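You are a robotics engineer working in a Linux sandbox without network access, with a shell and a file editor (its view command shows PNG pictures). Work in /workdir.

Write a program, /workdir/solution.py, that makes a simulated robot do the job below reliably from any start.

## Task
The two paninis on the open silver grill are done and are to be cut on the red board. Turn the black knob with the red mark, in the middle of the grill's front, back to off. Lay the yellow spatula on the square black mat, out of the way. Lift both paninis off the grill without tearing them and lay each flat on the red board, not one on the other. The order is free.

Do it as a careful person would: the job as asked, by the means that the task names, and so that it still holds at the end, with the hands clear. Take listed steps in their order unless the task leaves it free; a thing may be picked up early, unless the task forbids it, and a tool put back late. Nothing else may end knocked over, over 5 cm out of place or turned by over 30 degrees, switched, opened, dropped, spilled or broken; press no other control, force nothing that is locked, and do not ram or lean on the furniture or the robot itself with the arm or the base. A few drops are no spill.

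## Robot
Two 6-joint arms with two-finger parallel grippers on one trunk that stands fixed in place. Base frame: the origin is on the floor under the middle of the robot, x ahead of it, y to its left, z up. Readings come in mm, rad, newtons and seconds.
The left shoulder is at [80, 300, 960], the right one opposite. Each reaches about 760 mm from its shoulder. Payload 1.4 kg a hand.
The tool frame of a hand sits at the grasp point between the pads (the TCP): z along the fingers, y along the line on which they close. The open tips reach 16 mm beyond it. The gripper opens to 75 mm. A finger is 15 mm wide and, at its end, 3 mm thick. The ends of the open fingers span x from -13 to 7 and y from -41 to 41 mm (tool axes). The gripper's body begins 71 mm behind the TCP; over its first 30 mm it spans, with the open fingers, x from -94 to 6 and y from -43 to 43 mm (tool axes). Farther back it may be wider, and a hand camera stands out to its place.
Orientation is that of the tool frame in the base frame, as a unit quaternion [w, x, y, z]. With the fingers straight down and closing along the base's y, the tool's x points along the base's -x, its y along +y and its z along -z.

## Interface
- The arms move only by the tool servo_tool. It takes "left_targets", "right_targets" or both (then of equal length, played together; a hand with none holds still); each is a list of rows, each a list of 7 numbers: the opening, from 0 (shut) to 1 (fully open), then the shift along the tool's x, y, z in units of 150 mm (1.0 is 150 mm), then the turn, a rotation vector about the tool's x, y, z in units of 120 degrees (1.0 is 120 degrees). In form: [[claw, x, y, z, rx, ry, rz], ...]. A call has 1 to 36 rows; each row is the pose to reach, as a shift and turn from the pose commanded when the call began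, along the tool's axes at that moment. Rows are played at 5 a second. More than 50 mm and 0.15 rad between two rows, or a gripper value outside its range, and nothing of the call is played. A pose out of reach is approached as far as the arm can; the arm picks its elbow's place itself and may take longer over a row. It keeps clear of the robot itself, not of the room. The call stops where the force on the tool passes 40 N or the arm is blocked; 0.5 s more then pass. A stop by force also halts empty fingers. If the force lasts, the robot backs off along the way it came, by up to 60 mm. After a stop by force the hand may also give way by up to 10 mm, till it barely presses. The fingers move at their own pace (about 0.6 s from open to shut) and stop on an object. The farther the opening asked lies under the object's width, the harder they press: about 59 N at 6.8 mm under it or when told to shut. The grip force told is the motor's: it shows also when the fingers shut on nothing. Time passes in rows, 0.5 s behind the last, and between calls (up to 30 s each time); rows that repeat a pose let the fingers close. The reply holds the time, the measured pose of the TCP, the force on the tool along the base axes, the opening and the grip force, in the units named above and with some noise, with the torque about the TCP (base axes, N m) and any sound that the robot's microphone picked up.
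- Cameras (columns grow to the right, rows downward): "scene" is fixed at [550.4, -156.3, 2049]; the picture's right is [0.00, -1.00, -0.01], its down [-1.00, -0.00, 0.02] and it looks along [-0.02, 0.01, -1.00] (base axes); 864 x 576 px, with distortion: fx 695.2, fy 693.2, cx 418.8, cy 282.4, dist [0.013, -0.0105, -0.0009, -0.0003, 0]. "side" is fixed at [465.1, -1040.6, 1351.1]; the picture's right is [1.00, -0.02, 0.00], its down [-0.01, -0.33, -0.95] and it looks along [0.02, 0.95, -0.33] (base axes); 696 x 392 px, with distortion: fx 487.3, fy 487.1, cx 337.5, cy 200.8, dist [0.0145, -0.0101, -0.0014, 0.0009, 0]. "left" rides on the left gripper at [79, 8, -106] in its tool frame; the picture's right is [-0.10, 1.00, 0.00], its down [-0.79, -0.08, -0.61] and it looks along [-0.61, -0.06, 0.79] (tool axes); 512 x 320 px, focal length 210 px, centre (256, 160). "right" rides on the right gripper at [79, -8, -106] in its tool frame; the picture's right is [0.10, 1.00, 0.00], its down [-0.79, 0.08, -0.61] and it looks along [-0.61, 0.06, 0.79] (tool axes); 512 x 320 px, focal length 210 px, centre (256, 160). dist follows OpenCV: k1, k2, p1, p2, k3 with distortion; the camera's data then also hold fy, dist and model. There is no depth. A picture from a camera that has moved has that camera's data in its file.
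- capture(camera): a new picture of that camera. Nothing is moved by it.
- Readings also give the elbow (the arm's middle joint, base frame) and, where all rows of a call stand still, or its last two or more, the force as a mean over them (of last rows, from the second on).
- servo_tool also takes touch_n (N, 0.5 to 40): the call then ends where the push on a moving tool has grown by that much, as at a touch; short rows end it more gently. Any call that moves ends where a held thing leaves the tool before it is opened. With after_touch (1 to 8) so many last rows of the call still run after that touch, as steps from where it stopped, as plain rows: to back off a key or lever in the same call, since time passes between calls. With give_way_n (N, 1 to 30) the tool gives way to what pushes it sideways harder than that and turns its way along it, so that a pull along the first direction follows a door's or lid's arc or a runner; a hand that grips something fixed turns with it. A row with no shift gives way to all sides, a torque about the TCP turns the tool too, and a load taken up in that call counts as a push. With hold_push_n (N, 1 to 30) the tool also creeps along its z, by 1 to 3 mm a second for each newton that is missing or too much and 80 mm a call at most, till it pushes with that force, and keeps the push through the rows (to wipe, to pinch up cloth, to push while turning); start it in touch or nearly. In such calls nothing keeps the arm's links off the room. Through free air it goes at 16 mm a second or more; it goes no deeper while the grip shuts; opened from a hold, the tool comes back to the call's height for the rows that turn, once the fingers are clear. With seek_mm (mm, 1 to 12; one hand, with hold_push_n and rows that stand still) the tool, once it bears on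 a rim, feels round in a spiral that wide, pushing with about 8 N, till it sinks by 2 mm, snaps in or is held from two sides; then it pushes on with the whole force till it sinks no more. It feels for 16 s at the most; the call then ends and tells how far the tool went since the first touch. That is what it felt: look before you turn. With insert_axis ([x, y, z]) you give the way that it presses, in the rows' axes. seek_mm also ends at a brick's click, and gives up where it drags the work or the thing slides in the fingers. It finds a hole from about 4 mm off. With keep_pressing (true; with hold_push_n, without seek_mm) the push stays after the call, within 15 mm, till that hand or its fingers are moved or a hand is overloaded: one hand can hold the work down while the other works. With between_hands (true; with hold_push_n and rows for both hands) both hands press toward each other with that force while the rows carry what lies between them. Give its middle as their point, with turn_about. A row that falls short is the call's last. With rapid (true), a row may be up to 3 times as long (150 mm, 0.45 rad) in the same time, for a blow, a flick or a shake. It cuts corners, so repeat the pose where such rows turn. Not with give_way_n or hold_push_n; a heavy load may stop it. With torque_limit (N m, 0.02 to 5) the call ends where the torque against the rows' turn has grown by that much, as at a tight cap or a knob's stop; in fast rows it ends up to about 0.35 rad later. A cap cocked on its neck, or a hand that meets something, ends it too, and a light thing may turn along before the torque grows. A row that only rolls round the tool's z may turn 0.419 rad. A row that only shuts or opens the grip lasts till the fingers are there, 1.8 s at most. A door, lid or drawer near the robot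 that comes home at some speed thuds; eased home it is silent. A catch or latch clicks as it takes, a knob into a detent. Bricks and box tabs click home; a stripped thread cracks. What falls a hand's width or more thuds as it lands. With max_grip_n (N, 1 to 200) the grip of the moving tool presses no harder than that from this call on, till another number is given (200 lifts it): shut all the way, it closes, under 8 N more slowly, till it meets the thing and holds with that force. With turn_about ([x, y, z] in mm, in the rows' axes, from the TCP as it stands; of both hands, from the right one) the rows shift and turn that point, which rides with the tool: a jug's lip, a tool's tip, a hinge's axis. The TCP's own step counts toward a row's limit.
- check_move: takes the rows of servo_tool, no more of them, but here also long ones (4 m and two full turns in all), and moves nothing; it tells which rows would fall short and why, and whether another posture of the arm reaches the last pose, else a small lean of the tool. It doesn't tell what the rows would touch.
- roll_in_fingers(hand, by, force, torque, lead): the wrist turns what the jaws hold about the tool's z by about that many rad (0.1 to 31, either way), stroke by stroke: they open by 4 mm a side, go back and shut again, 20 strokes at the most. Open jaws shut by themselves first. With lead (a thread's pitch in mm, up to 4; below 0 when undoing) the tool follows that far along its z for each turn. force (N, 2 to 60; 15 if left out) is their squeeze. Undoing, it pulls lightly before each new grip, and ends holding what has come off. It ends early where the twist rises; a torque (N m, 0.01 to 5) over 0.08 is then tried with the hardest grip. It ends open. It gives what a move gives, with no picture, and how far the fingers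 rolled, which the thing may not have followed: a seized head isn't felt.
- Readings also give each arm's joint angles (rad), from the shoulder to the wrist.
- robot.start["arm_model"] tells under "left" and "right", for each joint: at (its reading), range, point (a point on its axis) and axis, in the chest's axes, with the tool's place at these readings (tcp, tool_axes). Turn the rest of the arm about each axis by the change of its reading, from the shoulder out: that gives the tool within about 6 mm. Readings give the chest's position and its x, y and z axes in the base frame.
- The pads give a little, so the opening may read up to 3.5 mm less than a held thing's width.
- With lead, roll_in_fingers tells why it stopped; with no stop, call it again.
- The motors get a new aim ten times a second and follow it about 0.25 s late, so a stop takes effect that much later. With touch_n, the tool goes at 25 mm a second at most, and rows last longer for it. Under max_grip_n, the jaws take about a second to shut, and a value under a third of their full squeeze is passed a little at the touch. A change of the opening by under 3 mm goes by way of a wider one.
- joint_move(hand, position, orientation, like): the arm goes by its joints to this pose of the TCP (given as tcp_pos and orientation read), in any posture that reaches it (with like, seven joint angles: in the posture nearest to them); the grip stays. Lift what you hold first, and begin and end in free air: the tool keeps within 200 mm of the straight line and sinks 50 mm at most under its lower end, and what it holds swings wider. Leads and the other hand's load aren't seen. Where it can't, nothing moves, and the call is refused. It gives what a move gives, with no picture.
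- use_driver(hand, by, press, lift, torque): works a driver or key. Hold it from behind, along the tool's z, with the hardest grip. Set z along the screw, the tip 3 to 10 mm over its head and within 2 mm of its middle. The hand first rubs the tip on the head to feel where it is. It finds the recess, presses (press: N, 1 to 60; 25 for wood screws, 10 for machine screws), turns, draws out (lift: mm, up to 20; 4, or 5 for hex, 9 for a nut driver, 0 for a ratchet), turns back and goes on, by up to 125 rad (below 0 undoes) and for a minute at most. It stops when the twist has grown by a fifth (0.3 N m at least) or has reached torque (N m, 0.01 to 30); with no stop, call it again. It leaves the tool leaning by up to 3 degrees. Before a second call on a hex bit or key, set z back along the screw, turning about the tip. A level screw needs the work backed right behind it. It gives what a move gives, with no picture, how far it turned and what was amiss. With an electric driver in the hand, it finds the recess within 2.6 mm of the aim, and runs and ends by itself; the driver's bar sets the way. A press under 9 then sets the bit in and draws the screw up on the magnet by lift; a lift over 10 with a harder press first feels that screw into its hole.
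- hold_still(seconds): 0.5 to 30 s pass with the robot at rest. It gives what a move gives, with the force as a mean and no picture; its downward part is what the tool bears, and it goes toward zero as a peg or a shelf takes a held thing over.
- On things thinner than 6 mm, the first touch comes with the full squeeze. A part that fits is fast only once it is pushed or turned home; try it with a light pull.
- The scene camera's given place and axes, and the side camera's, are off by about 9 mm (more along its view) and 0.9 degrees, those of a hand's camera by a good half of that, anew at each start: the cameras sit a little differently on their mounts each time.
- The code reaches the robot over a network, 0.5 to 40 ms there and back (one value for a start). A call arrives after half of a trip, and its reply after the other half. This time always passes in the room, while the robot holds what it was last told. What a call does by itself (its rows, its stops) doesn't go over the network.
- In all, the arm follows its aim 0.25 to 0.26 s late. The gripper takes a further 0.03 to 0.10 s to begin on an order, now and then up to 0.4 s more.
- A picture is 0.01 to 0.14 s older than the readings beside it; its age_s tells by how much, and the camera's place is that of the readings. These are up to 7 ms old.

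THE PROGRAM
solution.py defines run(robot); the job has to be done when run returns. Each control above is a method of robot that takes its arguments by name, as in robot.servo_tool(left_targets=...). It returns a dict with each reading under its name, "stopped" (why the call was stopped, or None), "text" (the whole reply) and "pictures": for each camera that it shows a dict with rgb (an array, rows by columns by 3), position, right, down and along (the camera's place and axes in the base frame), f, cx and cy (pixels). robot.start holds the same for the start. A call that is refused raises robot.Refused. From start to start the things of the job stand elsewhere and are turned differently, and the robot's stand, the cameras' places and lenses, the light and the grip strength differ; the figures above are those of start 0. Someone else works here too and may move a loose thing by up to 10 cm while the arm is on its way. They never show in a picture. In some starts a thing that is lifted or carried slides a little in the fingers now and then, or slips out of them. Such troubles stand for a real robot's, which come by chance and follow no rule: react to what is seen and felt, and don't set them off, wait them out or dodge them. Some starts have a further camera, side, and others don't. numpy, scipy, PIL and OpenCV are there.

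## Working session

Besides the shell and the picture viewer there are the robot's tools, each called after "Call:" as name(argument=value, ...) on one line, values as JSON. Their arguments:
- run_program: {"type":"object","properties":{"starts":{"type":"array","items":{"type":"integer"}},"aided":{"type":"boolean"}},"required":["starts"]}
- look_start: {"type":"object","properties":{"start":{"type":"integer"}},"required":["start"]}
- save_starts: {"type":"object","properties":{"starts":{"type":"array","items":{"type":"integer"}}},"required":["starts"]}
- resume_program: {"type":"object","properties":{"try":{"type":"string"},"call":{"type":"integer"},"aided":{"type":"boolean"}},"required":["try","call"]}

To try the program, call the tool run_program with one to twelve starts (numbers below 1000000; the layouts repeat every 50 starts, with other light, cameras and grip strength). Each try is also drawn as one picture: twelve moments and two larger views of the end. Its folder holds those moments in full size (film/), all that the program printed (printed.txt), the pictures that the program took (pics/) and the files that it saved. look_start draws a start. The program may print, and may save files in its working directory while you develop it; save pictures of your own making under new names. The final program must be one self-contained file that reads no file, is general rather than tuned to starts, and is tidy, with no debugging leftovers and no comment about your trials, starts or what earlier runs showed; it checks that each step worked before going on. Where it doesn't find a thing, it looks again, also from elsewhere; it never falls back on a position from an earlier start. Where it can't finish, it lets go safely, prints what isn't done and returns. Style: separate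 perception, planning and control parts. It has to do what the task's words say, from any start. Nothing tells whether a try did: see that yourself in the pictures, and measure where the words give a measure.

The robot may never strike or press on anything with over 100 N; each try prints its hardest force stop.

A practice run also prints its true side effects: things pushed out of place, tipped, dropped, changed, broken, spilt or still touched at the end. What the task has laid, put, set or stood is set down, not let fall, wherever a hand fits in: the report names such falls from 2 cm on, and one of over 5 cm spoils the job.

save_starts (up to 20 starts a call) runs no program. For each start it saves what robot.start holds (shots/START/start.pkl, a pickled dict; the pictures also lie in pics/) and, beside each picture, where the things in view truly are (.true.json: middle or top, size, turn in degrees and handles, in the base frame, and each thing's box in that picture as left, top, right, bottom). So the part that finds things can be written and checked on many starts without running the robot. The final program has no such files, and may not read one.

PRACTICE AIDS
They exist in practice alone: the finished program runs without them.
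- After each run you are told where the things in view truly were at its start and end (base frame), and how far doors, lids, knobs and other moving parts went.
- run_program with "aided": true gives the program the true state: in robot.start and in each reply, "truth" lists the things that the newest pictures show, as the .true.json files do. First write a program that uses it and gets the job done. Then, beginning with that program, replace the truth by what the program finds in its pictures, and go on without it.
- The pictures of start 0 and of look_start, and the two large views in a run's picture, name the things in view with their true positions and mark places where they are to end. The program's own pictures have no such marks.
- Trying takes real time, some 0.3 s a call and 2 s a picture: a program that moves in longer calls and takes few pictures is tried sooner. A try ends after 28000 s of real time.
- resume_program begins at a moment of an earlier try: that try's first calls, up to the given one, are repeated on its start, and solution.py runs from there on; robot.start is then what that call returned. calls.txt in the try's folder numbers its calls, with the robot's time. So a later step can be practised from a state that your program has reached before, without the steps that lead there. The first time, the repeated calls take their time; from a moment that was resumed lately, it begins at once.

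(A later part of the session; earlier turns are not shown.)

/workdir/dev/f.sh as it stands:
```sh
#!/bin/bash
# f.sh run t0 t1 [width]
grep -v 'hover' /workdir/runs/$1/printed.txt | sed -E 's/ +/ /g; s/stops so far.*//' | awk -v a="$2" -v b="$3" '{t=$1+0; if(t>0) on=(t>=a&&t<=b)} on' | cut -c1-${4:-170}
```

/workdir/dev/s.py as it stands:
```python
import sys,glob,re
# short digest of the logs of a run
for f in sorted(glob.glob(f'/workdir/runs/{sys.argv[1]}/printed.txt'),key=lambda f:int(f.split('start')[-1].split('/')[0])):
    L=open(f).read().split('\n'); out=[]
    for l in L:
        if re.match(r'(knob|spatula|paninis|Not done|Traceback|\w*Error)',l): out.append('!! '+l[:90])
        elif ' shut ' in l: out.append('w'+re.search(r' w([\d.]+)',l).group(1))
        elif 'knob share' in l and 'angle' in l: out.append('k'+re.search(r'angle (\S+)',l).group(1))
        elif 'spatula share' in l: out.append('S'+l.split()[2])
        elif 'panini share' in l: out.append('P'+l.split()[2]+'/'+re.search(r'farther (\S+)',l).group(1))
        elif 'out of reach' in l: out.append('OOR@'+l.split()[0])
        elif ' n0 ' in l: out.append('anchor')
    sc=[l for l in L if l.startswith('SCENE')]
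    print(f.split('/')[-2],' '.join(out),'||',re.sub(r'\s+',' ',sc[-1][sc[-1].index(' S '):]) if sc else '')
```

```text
truly, at the end (base frame, mm): function dial middle [512.0, -518.0, 957.0], turned to 0.0 degrees (shut 0.0, open 80.0); high heat spatula middle [573.0, 158.0, 932.0], turned -51.0 degrees; table mat top [569.0, 152.0, 916.0], turned 174.0 degrees; panini middle [610.0, -142.0, 941.0]; board top [550.0, -180.0, 921.0], turned 0.0 degrees; panini middle [483.0, -174.0, 941.0]; heat dial middle [512.0, -590.0, 956.0], turned to 216.0 degrees (shut 0.0, open 216.0); panini grill middle [650.0, -520.0, 974.0], turned -90.0 degrees; top right drawer unit drawer middle [542.0, -590.0, 778.0], slid to 0.0 (shut 0.0, open 475.0)
truly, parts that move: function dial turns from 0 (shut) to 80 (open) degrees: 80.5 at the start, -0 to 80.5 on the way, 0 at the end; heat dial turns from 0 (shut) to 216 (open) degrees: 216 at the start, 216 to 216 on the way, 216 at the end; top right drawer unit drawer slides from 0 (shut) to 475 (open) mm: 0 at the start, 0 to 0 on the way, 0 at the end; left cabinet drawer slides from 0 (shut) to 475 (open) mm: 0 at the start, 0 to 0 on the way, 0 at the end; second right drawer unit drawer slides from 0 (shut) to 475 (open) mm: 0 at the start, 0 to 0 on the way, 0 at the end; upper grill plate turns from 0 (shut) to 21 (open) degrees: 2.6 at the start, 1.3 to 2.6 on the way, 1.3 at the end; grill lid turns from 0 (shut) to 90 (open) degrees: 90 at the start, 90 to 90 on the way, 90 at the end; middle cabinet drawer slides from 0 (shut) to 475 (open) mm: 0 at the start, 0 to 0 on the way, 0 at the end
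                                                                                                                                                                                                                                                                                                                                                                                                                                                                                                                                                                                                                                                                                                                                                                                                                                                                                                                                                                                                                                                                                                                                                                                                                                                                                                                                                                                                                                                                                                                                                                                                                                                                                                                                                                                                                                                                                                                                                                                                                                                                                                                                                                                                                                                                                                                                                                                                                                                                                                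                                                                                                 END

start 14: the program ran to its end; ended at 141 s after 99 calls; force stops 0; side effects: none; picture: runs/020_start14/film.png
truly, at the start (base frame, mm): function dial middle [512.0, -518.0, 957.0], turned to 80.5 degrees (shut 0.0, open 80.0); high heat spatula middle [550.0, -181.0, 936.0], turned -90.0 degrees; table mat top [551.0, 240.0, 916.0], turned -62.0 degrees; panini middle [620.0, -457.0, 1024.0]; board top [550.0, -180.0, 921.0], turned 0.0 degrees; panini middle [616.0, -590.0, 1024.0]; table mat middle [551.0, 240.0, 913.0], turned -62.0 degrees; heat dial middle [512.0, -590.0, 956.0], turned to 216.0 degrees (shut 0.0, open 216.0); dinner plate middle [550.0, 600.0, 922.0], turned -90.0 degrees; top right drawer unit drawer middle [542.0, -590.0, 778.0], slid to 0.0 (shut 0.0, open 475.0); panini grill middle [650.0, -520.0, 974.0], turned -90.0 degrees; left cabinet drawer middle [542.0, 555.0, 778.0], slid to 0.0 (shut 0.0, open 475.0); plastic board middle [550.0, -180.0, 915.0], turned 0.0 degrees
truly, at the end (base frame, mm): function dial middle [512.0, -518.0, 957.0], turned to 0.0 degrees (shut 0.0, open 80.0); high heat spatula middle [554.0, 226.0, 932.0], turned -26.0 degrees; table mat top [552.0, 233.0, 916.0], turned -62.0 degrees; panini middle [610.0, -166.0, 941.0]; board top [550.0, -180.0, 921.0], turned 0.0 degrees; panini middle [470.0, -203.0, 941.0]; heat dial middle [512.0, -590.0, 956.0], turned to 216.0 degrees (shut 0.0, open 216.0); dinner plate middle [550.0, 600.0, 922.0], turned -90.0 degrees; panini grill middle [650.0, -520.0, 974.0], turned -90.0 degrees; top right drawer unit drawer middle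 [542.0, -590.0, 778.0], slid to 0.0 (shut 0.0, open 475.0); table mat middle [552.0, 233.0, 913.0], turned -62.0 degrees; plastic board middle [550.0, -180.0, 915.0], turned 0.0 degrees
truly, parts that move: function dial turns from 0 (shut) to 80 (open) degrees: 80.5 at the start, -0 to 80.5 on the way, 0 at the end; heat dial turns from 0 (shut) to 216 (open) degrees: 216 at the start, 216 to 216 on the way, 216 at the end; top right drawer unit drawer slides from 0 (shut) to 475 (open) mm: 0 at the start, 0 to 0 on the way, 0 at the end; left cabinet drawer slides from 0 (shut) to 475 (open) mm: 0 at the start, 0 to 0 on the way, 0 at the end; second right drawer unit drawer slides from 0 (shut) to 475 (open) mm: 0 at the start, 0 to 0 on the way, 0 at the end; upper grill plate turns from 0 (shut) to 21 (open) degrees: 2.6 at the start, 2 to 2.6 on the way, 2 at the end; grill lid turns from 0 (shut) to 90 (open) degrees: 90 at the start, 90 to 90 on the way, 90 at the end; middle cabinet drawer slides from 0 (shut) to 475 (open) mm: 0 at the start, 0 to 0 on the way, 0 at the end
                                                                                                                                                                                                                                                                                                                                                                                                                                                                                                                                                                                                                                                                                                                                                                                                                                                                                                                                                                                                                                                                                                                                                                                                                                                                                                                                               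                                                                                                                                                                                                                                                                                                                                                                                                                                                                                                                                                                                                                                                                                                                                                                                                                                                                                                                                                                                                                                                                                                                                                                                                                                                  END

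start 16: the program ran to its end; ended at 153 s after 113 calls; force stops 0; side effects: none; picture: runs/020_start16/film.png
truly, at the start (base frame, mm): function dial middle [512.0, -518.0, 957.0], turned to 80.5 degrees (shut 0.0, open 80.0); high heat spatula middle [550.0, -181.0, 936.0], turned -90.0 degrees; table mat top [492.0, 215.0, 916.0], turned 171.0 degrees; panini middle [620.0, -457.0, 1024.0]; board top [550.0, -180.0, 921.0], turned 0.0 degrees; panini middle [616.0, -590.0, 1024.0]; table mat middle [492.0, 215.0, 913.0], turned 171.0 degrees; heat dial middle [512.0, -590.0, 956.0], turned to 216.0 degrees (shut 0.0, open 216.0); dinner plate middle [550.0, 600.0, 922.0], turned -90.0 degrees; top right drawer unit drawer middle [542.0, -590.0, 778.0], slid to 0.0 (shut 0.0, open 475.0); panini grill middle [650.0, -520.0, 974.0], turned -90.0 degrees; left cabinet drawer middle [542.0, 555.0, 778.0], slid to 0.0 (shut 0.0, open 475.0); plastic board middle [550.0, -180.0, 915.0], turned 0.0 degrees
truly, at the end (base frame, mm): function dial middle [512.0, -518.0, 957.0], turned to -0.8 degrees (shut 0.0, open 80.0); high heat spatula middle [476.0, 204.0, 932.0], turned -53.0 degrees; table mat top [492.0, 215.0, 916.0], turned 171.0 degrees; panini middle [602.0, -171.0, 941.0]; board top [551.0, -181.0, 921.0], turned 0.0 degrees; panini middle [464.0, -220.0, 941.0]; heat dial middle [512.0, -590.0, 956.0], turned to 216.0 degrees (shut 0.0, open 216.0); dinner plate middle [550.0, 600.0, 922.0], turned -90.0 degrees; panini grill middle [650.0, -520.0, 974.0], turned -90.0 degrees; left cabinet drawer middle [542.0, 555.0, 778.0], slid to 0.0 (shut 0.0, open 475.0); table mat middle [492.0, 215.0, 913.0], turned 171.0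 degrees; top right drawer unit drawer middle [542.0, -590.0, 778.0], slid to 0.0 (shut 0.0, open 475.0); plastic board middle [551.0, -181.0, 915.0], turned 0.0 degrees
truly, parts that move: function dial turns from 0 (shut) to 80 (open) degrees: 80.5 at the start, -1.5 to 80.5 on the way, -0.8 at the end; heat dial turns from 0 (shut) to 216 (open) degrees: 216 at the start, 216 to 216 on the way, 216 at the end; top right drawer unit drawer slides from 0 (shut) to 475 (open) mm: 0 at the start, 0 to 0 on the way, 0 at the end; left cabinet drawer slides from 0 (shut) to 475 (open) mm: 0 at the start, 0 to 0 on the way, 0 at the end; second right drawer unit drawer slides from 0 (shut) to 475 (open) mm: 0 at the start, 0 to 0 on the way, 0 at the end; upper grill plate turns from 0 (shut) to 21 (open) degrees: 2.6 at the start, 2 to 2.6 on the way, 2 at the end; grill lid turns from 0 (shut) to 90 (open) degrees: 90 at the start, 90 to 90 on the way, 90 at the end; middle cabinet drawer slides from 0 (shut) to 475 (open) mm: 0 at the start, 0 to 0 on the way, 0 at the end
                                                                                                                                                                                                                                                                                                                                                                                                                                                                                                                                                                                                                                                                                                                                                                                                                                                                                                                                                                                                                                                                                                                                                                                                                                                                                                                                                           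                                                                                                                                                                                                                                                                                                                                                                                                                                                                                                                                                                                                                                                                                                                                                                                                                                                                                                                                                                                                                                                                                                                                                                                                                                      END

start 25: the program ran to its end; ended at 238 s after 179 calls; force stops 0; side effects: high heat spatula was let fall 4 cm into its place; picture: runs/020_start25/film.png
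truly, at the start (base frame, mm): function dial middle [512.0, -568.0, 957.0], turned to 80.5 degrees (shut 0.0, open 80.0); high heat spatula middle [550.0, -231.0, 936.0], turned -90.0 degrees; table mat top [423.0, 130.0, 916.0], turned -86.0 degrees; panini middle [620.0, -507.0, 1024.0]; board top [550.0, -230.0, 921.0], turned 0.0 degrees; panini middle [616.0, -640.0, 1024.0]; dinner plate middle [550.0, 550.0, 922.0], turned -90.0 degrees; heat dial middle [512.0, -640.0, 956.0], turned to 216.0 degrees (shut 0.0, open 216.0); table mat middle [423.0, 130.0, 913.0], turned -86.0 degrees; left cabinet drawer middle [542.0, 505.0, 778.0], slid to 0.0 (shut 0.0, open 475.0)
truly, at the end (base frame, mm): function dial middle [512.0, -568.0, 957.0], turned to -0.8 degrees (shut 0.0, open 80.0); high heat spatula middle [572.0, -235.0, 938.0], turned -54.0 degrees; table mat top [423.0, 130.0, 916.0], turned -86.0 degrees; panini middle [461.0, -285.0, 941.0]; board top [550.0, -230.0, 921.0], turned 0.0 degrees; panini middle [667.0, -183.0, 941.0]; heat dial middle [512.0, -640.0, 956.0], turned to 216.0 degrees (shut 0.0, open 216.0); dinner plate middle [550.0, 550.0, 922.0], turned -90.0 degrees; panini grill middle [650.0, -570.0, 974.0], turned -90.0 degrees; left cabinet drawer middle [542.0, 505.0, 778.0], slid to 0.0 (shut 0.0, open 475.0); plastic board middle [550.0, -230.0, 915.0], turned 0.0 degrees; top right drawer unit drawer middle [542.0, -640.0, 778.0], slid to 0.0 (shut 0.0, open 475.0); table mat middle [423.0, 130.0, 913.0], turned -86.0 degrees
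truly, parts that move: function dial turns from 0 (shut) to 80 (open) degrees: 80.5 at the start, -0.8 to 80.5 on the way, -0.8 at the end; heat dial turns from 0 (shut) to 216 (open) degrees: 216 at the start, 216 to 216 on the way, 216 at the end; left cabinet drawer slides from 0 (shut) to 475 (open) mm: 0 at the start, 0 to 0 on the way, 0 at the end; top right drawer unit drawer slides from 0 (shut) to 475 (open) mm: 0 at the start, 0 to 0 on the way, 0 at the end; second right drawer unit drawer slides from 0 (shut) to 475 (open) mm: 0 at the start, 0 to 0 on the way, 0 at the end; upper grill plate turns from 0 (shut) to 21 (open) degrees: 2.6 at the start, 2.1 to 2.6 on the way, 2.1 at the end; grill lid turns from 0 (shut) to 90 (open) degrees: 90 at the start, 90 to 90 on the way, 90 at the end; middle cabinet drawer slides from 0 (shut) to 475 (open) mm: 0 at the start, 0 to 0 on the way, 0 at the end
                                                                                                                                                                                                                                                                                                                                                                                                                                                                                                                                                                                                                                                                                                                                                                                                                                                                                                                                                                                                                                                                                                                                                                                                                                                                                                                                                                                                                                                                                                                                 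                                                                                                                                                                                                                                                                                                                                                                                                                                                                                                                                                                                                                                                                                                                                                                                                                                                                                                                                                                                                                                                                END

start 30: the program ran to its end; ended at 333 s after 114 calls; force stops 0; side effects: none; picture: runs/020_start30/film.png
truly, at the start (base frame, mm): function dial middle [512.0, -518.0, 957.0], turned to 80.5 degrees (shut 0.0, open 80.0); high heat spatula middle [550.0, -181.0, 936.0], turned -90.0 degrees; table mat top [467.0, 170.0, 916.0], turned 75.0 degrees; panini middle [620.0, -457.0, 1024.0]; board top [550.0, -180.0, 921.0], turned 0.0 degrees; panini middle [616.0, -590.0, 1024.0]; table mat middle [467.0, 170.0, 913.0], turned 75.0 degrees; heat dial middle [512.0, -590.0, 956.0], turned to 216.0 degrees (shut 0.0, open 216.0); dinner plate middle [550.0, 600.0, 922.0], turned -90.0 degrees; top right drawer unit drawer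 middle [542.0, -590.0, 778.0], slid to 0.0 (shut 0.0, open 475.0); panini grill middle [650.0, -520.0, 974.0], turned -90.0 degrees; left cabinet drawer middle [542.0, 555.0, 778.0], slid to 0.0 (shut 0.0, open 475.0); plastic board middle [550.0, -180.0, 915.0], turned 0.0 degrees
truly, at the end (base frame, mm): function dial middle [512.0, -518.0, 957.0], turned to 0.5 degrees (shut 0.0, open 80.0); high heat spatula middle [462.0, 153.0, 932.0], turned -60.0 degrees; table mat top [467.0, 170.0, 916.0], turned 75.0 degrees; panini middle [607.0, -167.0, 941.0]; board top [550.0, -180.0, 921.0], turned 0.0 degrees; panini middle [465.0, -202.0, 941.0]; heat dial middle [512.0, -590.0, 956.0], turned to 216.0 degrees (shut 0.0, open 216.0); panini grill middle [650.0, -520.0, 974.0], turned -90.0 degrees; top right drawer unit drawer middle [542.0, -590.0, 778.0], slid to 0.0 (shut 0.0, open 475.0); table mat middle [467.0, 170.0, 913.0], turned 75.0 degrees
truly, parts that move: function dial turns from 0 (shut) to 80 (open) degrees: 80.5 at the start, 0.5 to 80.5 on the way, 0.5 at the end; heat dial turns from 0 (shut) to 216 (open) degrees: 216 at the start, 216 to 216 on the way, 216 at the end; top right drawer unit drawer slides from 0 (shut) to 475 (open) mm: 0 at the start, 0 to 0 on the way, 0 at the end; left cabinet drawer slides from 0 (shut) to 475 (open) mm: 0 at the start, 0 to 0 on the way, 0 at the end; second right drawer unit drawer slides from 0 (shut) to 475 (open) mm: 0 at the start, 0 to 0 on the way, 0 at the end; upper grill plate turns from 0 (shut) to 21 (open) degrees: 2.6 at the start, 2.1 to 2.6 on the way, 2.1 at the end; grill lid turns from 0 (shut) to 90 (open) degrees: 90 at the start, 90 to 90 on the way, 90 at the end; middle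 cabinet drawer slides from 0 (shut) to 475 (open) mm: 0 at the start, 0 to 0 on the way, 0 at the end
                                                                                                                                                                                                                                                                                                                                                                                                                                                                                                                                                                                                                                                                                                                                                                                                                                                                                                                                                                                                                                                                                                                                                                                                                                                                                                                                                                                                                                                                                                                                                                                                                                                                                                                                                                                                                                                                                                                                                                                                                                                                                                                                                                                                                                                                                                                                                                                         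                                                                                                                                                                                                        END

start 33: the program ran to its end; ended at 140 s after 104 calls; force stops 0; side effects: none; picture: runs/020_start33/film.png
truly, at the start (base frame, mm): function dial middle [512.0, -518.0, 957.0], turned to 80.5 degrees (shut 0.0, open 80.0); high heat spatula middle [550.0, -181.0, 936.0], turned -90.0 degrees; table mat top [507.0, 226.0, 916.0], turned 161.0 degrees; panini middle [620.0, -457.0, 1024.0]; board top [550.0, -180.0, 921.0], turned 0.0 degrees; panini middle [616.0, -590.0, 1024.0]; table mat middle [507.0, 226.0, 913.0], turned 161.0 degrees; heat dial middle [512.0, -590.0, 956.0], turned to 216.0 degrees (shut 0.0, open 216.0); dinner plate middle [550.0, 600.0, 922.0], turned -90.0 degrees; top right drawer unit drawer middle [542.0, -590.0, 778.0], slid to 0.0 (shut 0.0, open 475.0); panini grill middle [650.0, -520.0, 974.0], turned -90.0 degrees; left cabinet drawer middle [542.0, 555.0, 778.0], slid to 0.0 (shut 0.0, open 475.0); plastic board middle [550.0, -180.0, 915.0], turned 0.0 degrees
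truly, at the end (base frame, mm): function dial middle [512.0, -518.0, 957.0], turned to -0.7 degrees (shut 0.0, open 80.0); high heat spatula middle [496.0, 208.0, 932.0], turned -61.0 degrees; table mat top [507.0, 226.0, 916.0], turned 161.0 degrees; panini middle [615.0, -178.0, 941.0]; board top [556.0, -187.0, 921.0], turned 0.0 degrees; panini middle [468.0, -229.0, 941.0]; heat dial middle [512.0, -590.0, 956.0], turned to 216.0 degrees (shut 0.0, open 216.0); dinner plate middle [550.0, 600.0, 922.0], turned -90.0 degrees; panini grill middle [650.0, -520.0, 974.0], turned -90.0 degrees; table mat middle [507.0, 226.0, 913.0], turned 161.0 degrees; top right drawer unit drawer middle [542.0, -590.0, 778.0], slid to 0.0 (shut 0.0, open 475.0); plastic board middle [556.0, -187.0, 915.0], turned 0.0 degrees
truly, parts that move: function dial turns from 0 (shut) to 80 (open) degrees: 80.5 at the start, -0.8 to 80.5 on the way, -0.7 at the end; heat dial turns from 0 (shut) to 216 (open) degrees: 216 at the start, 216 to 216 on the way, 216 at the end; top right drawer unit drawer slides from 0 (shut) to 475 (open) mm: 0 at the start, 0 to 0 on the way, 0 at the end; left cabinet drawer slides from 0 (shut) to 475 (open) mm: 0 at the start, 0 to 0 on the way, 0 at the end; second right drawer unit drawer slides from 0 (shut) to 475 (open) mm: 0 at the start, 0 to 0 on the way, 0 at the end; upper grill plate turns from 0 (shut) to 21 (open) degrees: 2.6 at the start, 2.1 to 2.6 on the way, 2.1 at the end; grill lid turns from 0 (shut) to 90 (open) degrees: 90 at the start, 90 to 90 on the way, 90 at the end; middle cabinet drawer slides from 0 (shut) to 475 (open) mm: 0 at the start, 0 to 0 on the way, 0 at the end
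                                                                                                                                                                                                                                                                                                                                                                                                                                                                                                                                                                                                                                                                                                                                                                                                                                                                                                                                                                                                                                                                                                                                                                                                                                                                                                                                                                                                                                                                                                                                                                                                                                                                                                                                                                                                                                                                                                                                                                                                                                                                                                                                                                                                                                                                                                                                                                                                                                                                                                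                                                                                                 END

start 35: the program ran to its end; ended at 156 s after 113 calls; force stops 0; side effects: none; picture: runs/020_start35/film.png
truly, at the start (base frame, mm): function dial middle [512.0, -518.0, 957.0], turned to 80.5 degrees (shut 0.0, open 80.0); high heat spatula middle [550.0, -181.0, 936.0], turned -90.0 degrees; table mat top [507.0, 223.0, 916.0], turned -49.0 degrees; panini middle [620.0, -457.0, 1024.0]; board top [550.0, -180.0, 921.0], turned 0.0 degrees; panini middle [616.0, -590.0, 1024.0]; table mat middle [507.0, 223.0, 913.0], turned -49.0 degrees; heat dial middle [512.0, -590.0, 956.0], turned to 216.0 degrees (shut 0.0, open 216.0); dinner plate middle [550.0, 600.0, 922.0], turned -90.0 degrees; top right drawer unit drawer middle [542.0, -590.0, 778.0], slid to 0.0 (shut 0.0, open 475.0); panini grill middle [650.0, -520.0, 974.0], turned -90.0 degrees; left cabinet drawer middle [542.0, 555.0, 778.0], slid to 0.0 (shut 0.0, open 475.0); plastic board middle [550.0, -180.0, 915.0], turned 0.0 degrees
truly, at the end (base frame, mm): function dial middle [512.0, -518.0, 957.0], turned to 0.5 degrees (shut 0.0, open 80.0); high heat spatula middle [507.0, 210.0, 932.0], turned -3.0 degrees; table mat top [507.0, 223.0, 916.0], turned -49.0 degrees; panini middle [609.0, -175.0, 941.0]; board top [554.0, -187.0, 921.0], turned 1.0 degrees; panini middle [471.0, -223.0, 941.0]; heat dial middle [512.0, -590.0, 956.0], turned to 216.0 degrees (shut 0.0, open 216.0); dinner plate middle [550.0, 600.0, 922.0], turned -90.0 degrees; panini grill middle [650.0, -520.0, 974.0], turned -90.0 degrees; top right drawer unit drawer middle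 [542.0, -590.0, 778.0], slid to 0.0 (shut 0.0, open 475.0); table mat middle [507.0, 223.0, 913.0], turned -49.0 degrees; drip drawer middle [660.0, -632.0, 929.0], slid to 0.0 (shut 0.0, open 95.0); plastic board middle [554.0, -187.0, 915.0], turned 1.0 degrees
truly, parts that move: function dial turns from 0 (shut) to 80 (open) degrees: 80.5 at the start, 0.5 to 80.5 on the way, 0.5 at the end; heat dial turns from 0 (shut) to 216 (open) degrees: 216 at the start, 216 to 216 on the way, 216 at the end; top right drawer unit drawer slides from 0 (shut) to 475 (open) mm: 0 at the start, 0 to 0 on the way, 0 at the end; left cabinet drawer slides from 0 (shut) to 475 (open) mm: 0 at the start, 0 to 0 on the way, 0 at the end; drip drawer slides from 0 (shut) to 95 (open) mm: 0 at the start, 0 to 0 on the way, 0 at the end; second right drawer unit drawer slides from 0 (shut) to 475 (open) mm: 0 at the start, 0 to 0 on the way, 0 at the end; upper grill plate turns from 0 (shut) to 21 (open) degrees: 2.6 at the start, 2 to 2.6 on the way, 2 at the end; grill lid turns from 0 (shut) to 90 (open) degrees: 90 at the start, 90 to 90 on the way, 90 at the end
                                                                                                                                                                                                                                                                                                                                                                                                                                                                                                                                                                                                                                                                                                                                                                                                                                                                                                                                                                                                                                                                                                                                                                                                                                                                         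                                                                                                                                                                                                                                                                                                                                                                                                                                                                                                                                                                                                                                                                                                                                                                                                                                                                                                                                                                                                                                                                                                                                                                                                                                                                                                                        END

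start 36: the program ran to its end; ended at 137 s after 100 calls; force stops 0; side effects: none; picture: runs/020_start36/film.png
truly, at the start (base frame, mm): function dial middle [512.0, -518.0, 957.0], turned to 80.5 degrees (shut 0.0, open 80.0); high heat spatula middle [550.0, -181.0, 936.0], turned -90.0 degrees; table mat top [524.0, 159.0, 916.0], turned 75.0 degrees; panini middle [620.0, -457.0, 1024.0]; board top [550.0, -180.0, 921.0], turned 0.0 degrees; panini middle [616.0, -590.0, 1024.0]; table mat middle [524.0, 159.0, 913.0], turned 75.0 degrees; heat dial middle [512.0, -590.0, 956.0], turned to 216.0 degrees (shut 0.0, open 216.0); dinner plate middle [550.0, 600.0, 922.0], turned -90.0 degrees; panini grill middle [650.0, -520.0, 974.0], turned -90.0 degrees; top right drawer unit drawer middle [542.0, -590.0, 778.0], slid to 0.0 (shut 0.0, open 475.0); plastic board middle [550.0, -180.0, 915.0], turned 0.0 degrees; left cabinet drawer middle [542.0, 555.0, 778.0], slid to 0.0 (shut 0.0, open 475.0)
truly, at the end (base frame, mm): function dial middle [512.0, -518.0, 957.0], turned to -0.6 degrees (shut 0.0, open 80.0); high heat spatula middle [530.0, 148.0, 932.0], turned -51.0 degrees; table mat top [524.0, 159.0, 916.0], turned 75.0 degrees; panini middle [612.0, -184.0, 941.0]; board top [550.0, -180.0, 921.0], turned 0.0 degrees; panini middle [460.0, -225.0, 941.0]; heat dial middle [512.0, -590.0, 956.0], turned to 216.0 degrees (shut 0.0, open 216.0); dinner plate middle [550.0, 600.0, 922.0], turned -90.0 degrees; panini grill middle [650.0, -520.0, 974.0], turned -90.0 degrees; left cabinet drawer middle [542.0, 555.0, 778.0], slid to 0.0 (shut 0.0, open 475.0); top right drawer unit drawer middle [542.0, -590.0, 778.0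], slid to 0.0 (shut 0.0, open 475.0); plastic board middle [550.0, -180.0, 915.0], turned 0.0 degrees; table mat middle [524.0, 159.0, 913.0], turned 75.0 degrees
truly, parts that move: function dial turns from 0 (shut) to 80 (open) degrees: 80.5 at the start, -1.8 to 80.5 on the way, -0.6 at the end; heat dial turns from 0 (shut) to 216 (open) degrees: 216 at the start, 216 to 216 on the way, 216 at the end; top right drawer unit drawer slides from 0 (shut) to 475 (open) mm: 0 at the start, 0 to 0 on the way, 0 at the end; left cabinet drawer slides from 0 (shut) to 475 (open) mm: 0 at the start, 0 to 0 on the way, 0 at the end; second right drawer unit drawer slides from 0 (shut) to 475 (open) mm: 0 at the start, 0 to 0 on the way, 0 at the end; upper grill plate turns from 0 (shut) to 21 (open) degrees: 2.6 at the start, 2.1 to 2.6 on the way, 2.1 at the end; grill lid turns from 0 (shut) to 90 (open) degrees: 90 at the start, 90 to 90 on the way, 90 at the end; middle cabinet drawer slides from 0 (shut) to 475 (open) mm: 0 at the start, 0 to 0 on the way, 0 at the end
                                                                                                                                                                                                                                                                                                                                                                                                                                                                                                                                                                                                                                                                                                                                                                                                                                                                                                                                                                                                                                                                                                                                                                                                                                                                                                                                                             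                                                                                                                                                                                                                                                                                                                                                                                                                                                                                                                                                                                                                                                                                                                                                                                                                                                                                                                                                                                                                                                                                                                                                                                                                                    END

start 37: the program ran to its end; ended at 142 s after 101 calls; force stops 0; side effects: none; picture: runs/020_start37/film.png
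truly, at the start (base frame, mm): function dial middle [512.0, -518.0, 957.0], turned to 80.5 degrees (shut 0.0, open 80.0); high heat spatula middle [550.0, -181.0, 936.0], turned -90.0 degrees; table mat top [549.0, 202.0, 916.0], turned -9.0 degrees; panini middle [620.0, -457.0, 1024.0]; board top [550.0, -180.0, 921.0], turned 0.0 degrees; panini middle [616.0, -590.0, 1024.0]; table mat middle [549.0, 202.0, 913.0], turned -9.0 degrees; heat dial middle [512.0, -590.0, 956.0], turned to 216.0 degrees (shut 0.0, open 216.0); dinner plate middle [550.0, 600.0, 922.0], turned -90.0 degrees; top right drawer unit drawer middle [542.0, -590.0, 778.0], slid to 0.0 (shut 0.0, open 475.0); panini grill middle [650.0, -520.0, 974.0], turned -90.0 degrees; left cabinet drawer middle [542.0, 555.0, 778.0], slid to 0.0 (shut 0.0, open 475.0); plastic board middle [550.0, -180.0, 915.0], turned 0.0 degrees
truly, at the end (base frame, mm): function dial middle [512.0, -518.0, 957.0], turned to -0.9 degrees (shut 0.0, open 80.0); high heat spatula middle [549.0, 202.0, 932.0], turned -53.0 degrees; table mat top [549.0, 201.0, 916.0], turned -10.0 degrees; panini middle [610.0, -161.0, 941.0]; board top [550.0, -180.0, 921.0], turned 0.0 degrees; panini middle [469.0, -188.0, 941.0]; heat dial middle [512.0, -590.0, 956.0], turned to 216.0 degrees (shut 0.0, open 216.0); panini grill middle [650.0, -520.0, 974.0], turned -90.0 degrees; top right drawer unit drawer middle [542.0, -590.0, 778.0], slid to 0.0 (shut 0.0, open 475.0); table mat middle [549.0, 201.0, 913.0], turned -10.0 degrees; plastic board middle [550.0, -180.0, 915.0], turned 0.0 degrees
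truly, parts that move: function dial turns from 0 (shut) to 80 (open) degrees: 80.5 at the start, -1 to 80.5 on the way, -0.9 at the end; heat dial turns from 0 (shut) to 216 (open) degrees: 216 at the start, 216 to 216 on the way, 216 at the end; top right drawer unit drawer slides from 0 (shut) to 475 (open) mm: 0 at the start, 0 to 0 on the way, 0 at the end; left cabinet drawer slides from 0 (shut) to 475 (open) mm: 0 at the start, 0 to 0 on the way, 0 at the end; second right drawer unit drawer slides from 0 (shut) to 475 (open) mm: 0 at the start, 0 to 0 on the way, 0 at the end; upper grill plate turns from 0 (shut) to 21 (open) degrees: 2.6 at the start, 2 to 2.6 on the way, 2 at the end; grill lid turns from 0 (shut) to 90 (open) degrees: 90 at the start, 90 to 90 on the way, 90 at the end; middle cabinet drawer slides from 0 (shut) to 475 (open) mm: 0 at the start, 0 to 0 on the way, 0 at the end
                                                                                                                                                                                                                                                                                                                                                                                                                                                                                                                                                                                                                                                                                                                                                                                                                                                                                                                                                                                                                                                                                                                                                                                                                                                                                                                                                                                                                                                                                                                                       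                                                                                                                                                                                                                                                                                                                                                                                                                                                                                                                                                                                                                                                                                                                                                                                                                                                                                                                                                                                                                                                          END

start 38: the program ran to its end; ended at 139 s after 98 calls; force stops 0; side effects: none; picture: runs/020_start38/film.png
truly, at the start (base frame, mm): function dial middle [512.0, -518.0, 957.0], turned to 80.5 degrees (shut 0.0, open 80.0); high heat spatula middle [550.0, -181.0, 936.0], turned -90.0 degrees; table mat top [525.0, 159.0, 916.0], turned -4.0 degrees; panini middle [620.0, -457.0, 1024.0]; board top [550.0, -180.0, 921.0], turned 0.0 degrees; panini middle [616.0, -590.0, 1024.0]; table mat middle [525.0, 159.0, 913.0], turned -4.0 degrees; heat dial middle [512.0, -590.0, 956.0], turned to 216.0 degrees (shut 0.0, open 216.0); dinner plate middle [550.0, 600.0, 922.0], turned -90.0 degrees; top right drawer unit drawer middle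 [542.0, -590.0, 778.0], slid to 0.0 (shut 0.0, open 475.0); panini grill middle [650.0, -520.0, 974.0], turned -90.0 degrees; left cabinet drawer middle [542.0, 555.0, 778.0], slid to 0.0 (shut 0.0, open 475.0); plastic board middle [550.0, -180.0, 915.0], turned 0.0 degrees
truly, at the end (base frame, mm): function dial middle [512.0, -518.0, 957.0], turned to -0.7 degrees (shut 0.0, open 80.0); high heat spatula middle [534.0, 149.0, 932.0], turned -51.0 degrees; table mat top [525.0, 159.0, 916.0], turned -4.0 degrees; panini middle [610.0, -169.0, 941.0]; board top [550.0, -180.0, 921.0], turned 0.0 degrees; panini middle [473.0, -199.0, 941.0]; heat dial middle [512.0, -590.0, 956.0], turned to 216.0 degrees (shut 0.0, open 216.0); dinner plate middle [550.0, 600.0, 922.0], turned -90.0 degrees; panini grill middle [650.0, -520.0, 974.0], turned -90.0 degrees; top right drawer unit drawer middle [542.0, -590.0, 778.0], slid to 0.0 (shut 0.0, open 475.0); plastic board middle [550.0, -180.0, 915.0], turned 0.0 degrees
truly, parts that move: function dial turns from 0 (shut) to 80 (open) degrees: 80.5 at the start, -0.7 to 80.5 on the way, -0.7 at the end; heat dial turns from 0 (shut) to 216 (open) degrees: 216 at the start, 216 to 216 on the way, 216 at the end; top right drawer unit drawer slides from 0 (shut) to 475 (open) mm: 0 at the start, 0 to 0 on the way, 0 at the end; left cabinet drawer slides from 0 (shut) to 475 (open) mm: 0 at the start, 0 to 0 on the way, 0 at the end; second right drawer unit drawer slides from 0 (shut) to 475 (open) mm: 0 at the start, 0 to 0 on the way, 0 at the end; upper grill plate turns from 0 (shut) to 21 (open) degrees: 2.6 at the start, 2.1 to 2.6 on the way, 2.1 at the end; grill lid turns from 0 (shut) to 90 (open) degrees: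 90 at the start, 90 to 90 on the way, 90 at the end; middle cabinet drawer slides from 0 (shut) to 475 (open) mm: 0 at the start, 0 to 0 on the way, 0 at the end
                                                                                                                                                                                                                                                                                                                                                                                                                                                                                                                                                                                                                                                                                                                                                                                                                                                                                                                                                                                                                                                                                                                                                                                                                                                                                                                                                                                                                                                                                                                                                                                                                                                                                                                                                                                                                                                                                                                                                                                                                                                                                                                                                                                                                                                                                                                             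                                                                                                                                                                                                                                                                    END
```

```bash
cd /workdir; python3 dev/s.py '020_*'
```

```text
020_start14 k82.0 k81.0 w7.9 k-3.0 S0.99 w18.4 S0.91 w19.1 P0.80/-1.5 w54.1 w57.1 w51.9 P0.78/-18.3 w56.9 w49.6 ||  S [552 222 916]154 13 [('[ 607 -168 921]-33', 37), ('[ 467 -205 921]-49', 34)]
020_start16 k82.0 k82.0 w8.4 k-3.0 S1.00 w17.4 S0.97 w19.8 P0.94/2.4 w55.5 w57.4 w50.8 P0.90/-1.1 w55.5 w57.7 w48.4 ||  S [465 199 916]127 8 [('[ 595 -174 921]-32', 33), ('[ 458 -226 921]-25', 32)]
020_start19 k83.0 k82.0 w8.1 k-2.0 S0.94 w18.9 !! spatula: stopped in row 7 (right hand): the held thing left the tool; the commanded pose i anchor S0.95 w17.8 S0.83 w20.0 P0.88/2.5 w53.6 w60.7 w52.2 P0.68/-10.5 w58.5 w49.6 ||  S [528 167 916]137 17 [('[ 605 -181 921]-19', 37), ('[ 467 -234 921]-46', 32)]
020_start25 k83.0 k82.0 w8.0 k-3.0 S1.00 w17.5 !! spatula: stopped in row 7 (right hand): the held thing left the tool; the commanded pose i anchor S0.73 w0.0 w0.0 w0.0 !! spatula: the fingers missed its neck S0.75 w0.0 !! spatula: the fingers missed its neck S0.79 w0.0 w0.0 w0.0 !! spatula: the fingers missed its neck S0.80 w0.0 w0.0 w0.0 !! spatula: the fingers missed its neck S0.80 w0.0 w0.0 w0.0 !! spatula: the fingers missed its neck S0.79 w0.0 !! spatula: the fingers missed its neck S0.77 w0.0 !! spatula: the fingers missed its neck P0.80/-9.5 w56.6 w52.1 w48.6 P0.82/-12.4 w54.7 w57.0 w50.9 !! Not done: the spatula is not on the mat. ||  S [ 569 -238 921]125 -363 [('[ 666 -184 921]-19', 5), ('[ 458 -286 921]-33', 26)]
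020_start30 k84.0 k80.0 w8.2 k-3.0 S0.94 w17.6 S0.94 w19.2 P0.85/-3.5 w55.8 w60.4 w53.9 P0.77/-11.0 w57.6 w49.6 w46.3 !! spatula: no hand can take it to the mat !! spatula: no hand can take it to the mat !! spatula: no hand can take it to the mat !! spatula: no hand can take it to the mat !! spatula: no hand can take it to the mat !! spatula: no hand can take it to the mat !! Not done: the spatula is not on the mat. ||  S [460 143 910]119 -699 [('[ 604 -174 921]-36', 35), ('[ 471 -217 921]-48', 34)]
020_start31 k82.0 k83.0 w8.7 k-3.0 S0.96 w17.4 S0.97 w19.9 P0.86/-9.6 w58.5 w51.5 P0.82/-10.8 w56.3 w49.3 OOR@135.4 OOR@136.2 OOR@136.9 anchor ||  S [494 262 916]-174 19 [('[ 613 -126 921]-28', 31), ('[ 469 -157 921]-39', 31)]
020_start33 k79.0 k80.0 w7.9 k-3.0 S0.98 w18.1 S0.92 w19.2 P0.86/-0.9 w57.8 w50.3 w46.5 P0.74/-8.5 w59.2 w50.7 ||  S [492 199 916]118 15 [('[ 610 -184 921]-27', 45), ('[ 471 -240 921]-46', 33)]
020_start34 k85.0 k79.0 w8.1 k-2.0 S1.00 w18.1 S0.97 w18.9 P0.72/1.7 w51.0 w58.1 w51.0 P0.82/5.5 w51.0 w58.1 w51.0 ||  S [571 175 916]129 4 [('[ 611 -126 921]-35', 18), ('[ 483 -157 921]-34', 17)]
020_start35 k82.0 k81.0 w8.5 k-1.0 S0.98 w17.7 S0.98 w19.2 P0.86/-3.7 w55.8 w60.5 w54.0 P0.85/-8.5 w55.1 w57.7 w51.2 ||  S [513 200 916]176 12 [('[ 606 -182 921]-33', 37), ('[ 486 -239 921]-33', 30)]
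020_start36 k82.0 k82.0 w8.6 k-3.0 S1.00 w18.9 S0.98 w19.8 P0.91/-5.7 w57.0 w49.9 P0.66/-11.3 w59.8 w52.5 ||  S [531 145 916]128 11 [('[ 613 -196 921]-32', 54), ('[ 459 -235 921]-69', 17)]
020_start37 k83.0 k81.0 w8.2 k-3.0 S1.00 w18.3 S0.96 w19.9 P0.90/-2.3 w57.7 w51.0 P0.82/-10.3 w54.0 w57.6 w51.1 ||  S [550 202 916]126 14 [('[ 610 -160 921]-33', 27), ('[ 468 -184 921]-43', 28)]
020_start38 k83.0 k81.0 w7.6 k-3.0 S1.00 w18.6 S0.99 w19.0 P0.88/-7.2 w56.2 w49.8 P0.90/-1.4 w57.8 w50.9 ||  S [536 148 916]128 18 [('[ 611 -170 921]-38', 32), ('[ 474 -200 921]-48', 30)]
```

```bash
cd /workdir; dev/f.sh 020_start25 20 75 200; grep SCENE runs/020_start30/printed.txt | cut -c1-250
```

```text
20.3 r relax n1 p[ 496 -569 969] e[-0.4 0.3 0.9] 0.3d F[-1 1 -1] M[ -4 -12 -1] w8.0 g43.3 
21.5 r open n1 p[ 492 -568 965] e[ 1. 1.3 -4. ] 0.7d F[ 0 1 -1] M[ 0 -8 1] w25.8 g0.1 
22.4 r move n2 p[ 469 -568 972] e[ 2.7 0.8 -1.7] 0.4d F[ 5 -5 1] M[ -4 0 -12] w25.8 g0.1 
24.4 r travel n7 p[ 436 -570 979] e[ 0.5 -2.8 7.3] 0.8d F[ 1 -1 2] M[12 4 3] w74.9 g0.1 
 pic c04_right
 knob share 0.85 [ 517.8 -568.1 957.3] [ 515.6 -568.2 957.8] casing 0.0 angle -3.0 lit False
26.4 r travel n7 p[ 270 -500 1055] e[ 0.4 -0.4 -5.4] 0.9d F[-3 2 -3] M[-5 -6 8] w74.9 g0.0 
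28.1 l travel n5 p[ 266 499 1060] e[-3.5 -1.3 0.5] 0.8d F[ 1 -1 -1] M[ 0 6 -1] w74.9 g0.0 
 pic c05_scene
SCENE G [ 637 -569 1004]-0 B [ 544 -233 921]-0 M [418 128 916]-86 S [ 546 -234 916]90 -374 [('[ 614 -642 1004]-55', -344), ('[ 617 -508 1004]-34', -198)]
33.3 r travel n20 p[ 519 -247 1009] e[-0.1 -1. 4.3] 0.9d F[ 0 -2 1] M[3 5 1] w74.9 g0.0 
 pic c06_right
 spatula share 1.00 [8.5 0.6 8.3] 2.3
35.0 r move n2 p[ 534 -242 983] e[1.1 2.2 2.7] 0.4d F[-6 -2 -2] M[ 7 -7 -2] w54.0 g0.1 
35.7 r settle n1 p[ 534 -244 982] e[ 0.5 -0.1 1. ] 0.3d F[2 0 2] M[-4 6 -1] w47.9 g0.1 
37.4 r move n6 p[ 549 -244 954] e[-3.6 -0.3 2.3] 0.5d F[-3 0 1] M[-1 6 -7] w47.9 g0.0 
38.1 r settle n1 p[ 552 -243 954] e[-1.3 -0. 2.3] 0.1d F[-6 0 0] M[ 1 13 -5] w47.9 g0.1 
 pic c07_right
40.2 r shut n2 p[ 555 -243 950] e[ 1.9 0.3 -1.4] 0.2d F[-2 0 0] M[ 0 6 -7] w17.5 g26.1 
42.2 r move n7 p[ 552 -243 985] e[ -0.8 0.2 -12.1] 1.6d F[-1 0 -3] M[ 2 -5 -3] w17.5 g26.6 S547,-232,969/-90.0/3 
44.0 r travel n27 p[ 554 -240 1063] e[ 117.9 -352.1 77.2] 46.6d F[2 0 2] M[-2 -1 -1] w0.0 g39.0 S576,-230,938/-63.0/178 stopped in row 7 (right hand): the held thing left the tool; the commanded pose 
spatula: stopped in row 7 (right hand): the held thing left the tool; the commanded pose is now the measured one
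45.0 r open n1 p[ 554 -240 1063] e[ 0. -0.1 -0.1] 0.0d F[1 0 1] M[-2 4 1] w25.8 g0.0 S577,-231,940/-63.0/175 
46.1 r move n3 p[ 537 -244 1101] e[ 3.3 -2.4 -10.8] 0.9d F[-3 -1 -5] M[ 2 -8 -2] w25.8 g0.0 
50.6 r travel n20 p[ 273 -502 1059] e[ 2.6 -2.1 -0.9] 0.7d F[ 5 -4 4] M[-2 3 2] w74.9 g0.2 
51.4 r park n0 p[ 273 -502 1059] e[ 2.6 -2.1 -1. ] 0.8d F[ 3 -2 2] M[-5 6 2] w74.9 g0.1 
 pic c08_scene
SCENE G [ 637 -569 1004]-0 B [ 544 -233 921]0 M [418 128 916]-86 S [ 576 -235 921]114 -371 [('[ 614 -642 1004]-56', -344), ('[ 617 -508 1004]-34', -198)]
55.2 r travel n13 p[ 553 -257 1013] e[-2.1 -3.8 2.5] 0.6d F[-6 0 -3] M[1 4 5] w74.9 g0.0 
 pic c09_right
 spatula share 0.73 [ 7.8 -23.5 0.5] 12.1
56.6 r move n4 p[ 569 -278 980] e[-0.6 1.1 2.5] 0.3d F[-8 2 -3] M[ 2 -6 -5] w49.8 g0.1 
58.3 r move n6 p[ 583 -268 952] e[-2.9 -0.4 2.7] 0.4d F[-5 0 1] M[0 7 8] w47.9 g0.1 
59.0 r settle n1 p[ 586 -267 950] e[ 0. -0.3 1.1] 0.2d F[-7 2 -1] M[3 0 4] w47.9 g0.1 
 pic c10_right
61.5 r shut n2 p[ 589 -268 950] e[ 2.9 -1. 0.8] 0.6d F[ 1 -1 1] M[2 0 0] w0.0 g0.0 S578,-231,940/-58.0/175 
62.5 r shut n2 p[ 589 -268 950] e[ 2.9 -1. 0.8] 0.6d F[1 0 1] M[2 3 5] w0.0 g0.0 
63.4 r shut n2 p[ 589 -268 950] e[ 2.8 -1. 0.7] 0.6d F[ 1 -1 1] M[0 2 2] w0.0 g0.0 
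spatula: the fingers missed its neck
64.3 r open n1 p[ 588 -268 950] e[ 2.4 -0.8 0.5] 0.5d F[-5 1 -1] M[-3 -2 5] w25.8 g0.1 
65.4 r move n3 p[ 574 -278 986] e[ 4. 1.2 -11.5] 1.3d F[-4 1 -3] M[ -3 -10 -8] w25.8 g0.1 
68.8 r travel n14 p[ 273 -498 1058] e[ 3.2 1.5 -2.5] 0.4d F[ 4 -3 4] M[ 2 0 -8] w74.5 g0.2 
 pic c11_scene
SCENE G [ 637 -569 1004]-0 B [ 544 -233 921]-0 M [418 128 916]-86 S [ 578 -236 921]120 -368 [('[ 614 -642 1004]-56', -344), ('[ 617 -508 1004]-34', -198)]
72.6 r travel n13 p[ 558 -259 1014] e[-0.9 -2.9 3.5] 0.4d F[-1 0 0] M[-8 6 2] w74.5 g0.0 
 pic c12_right
 spatula share 0.75 [ 11.3 -21.7 0.6] 11.4
74.0 r move n4 p[ 577 -279 982] e[0.4 0.4 4.4] 0.6d F[-8 2 -3] M[-5 -2 -4] w49.8 g0.1 
SCENE G [ 639 -522 1004]-0 B [ 543 -187  921]0 M [462 162 916]75 S [ 543 -189  916]90 -323 [('[ 611 -596 1004]-55', -344), ('[ 614 -461 1004]-36', -199)]
SCENE G [ 639 -522 1004]-0 B [ 543 -187  921]0 M [461 162 916]75 S [448 -11 918]119 -134 [('[ 614 -461 1004]-36', -197), ('[ 611 -596 1004]-55', -344)]
SCENE G [ 639 -523 1004]-0 B [ 543 -187  921]0 M [462 162 916]75 S [460 144 916]119 18 [('[ 611 -596 1004]-55', -344), ('[ 614 -462 1004]-36', -199)]
SCENE G [ 639 -522 1004]-0 B [ 543 -187  921]0 M [462 162 916]75 S [460 144 916]119 18 [('[ 604 -174  921]-36', 69), ('[ 611 -596 1004]-55', -344)]
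SCENE G [ 639 -524 1004]-0 B [ 543 -187  921]0 M [ 653 -545  916]-0 S [460 144 910]119 -699 [('[ 604 -174  921]-36', 34), ('[ 471 -215  921]-52', 34)]
SCENE G [ 639 -524 1004]-0 B [ 543 -187  921]0 M [ 653 -545  916]-0 S [460 144 910]119 -699 [('[ 604 -174  921]-36', 35), ('[ 471 -215  921]-53', 34)]
SCENE G [ 639 -524 1004]-0 B [ 543 -187  921]0 M [ 653 -545  916]-0 S [460 144 910]119 -699 [('[ 604 -174  921]-36', 35), ('[ 467 -213  921]-45', 34)]
SCENE G [ 639 -524 1004]-0 B [ 543 -187  921]0 M [ 653 -545  916]-0 S [460 143 910]119 -699 [('[ 604 -174  921]-36', 36), ('[ 471 -215  921]-54', 34)]
SCENE G [ 639 -524 1004]-0 B [ 543 -187  921]0 M [ 653 -545  916]-0 S [460 143 910]119 -699 [('[ 604 -174  921]-36', 35), ('[ 467 -213  921]-45', 34)]
SCENE G [ 639 -524 1004]-0 B [ 543 -187  921]0 M [ 653 -545  916]-0 S [460 143 910]119 -699 [('[ 604 -174  921]-36', 35), ('[ 471 -215  921]-53', 34)]
SCENE G [ 639 -524 1004]-0 B [ 543 -187  921]0 M [ 653 -545  916]-0 S [460 143 910]119 -699 [('[ 604 -174  921]-36', 35), ('[ 471 -217  921]-48', 34)]
```

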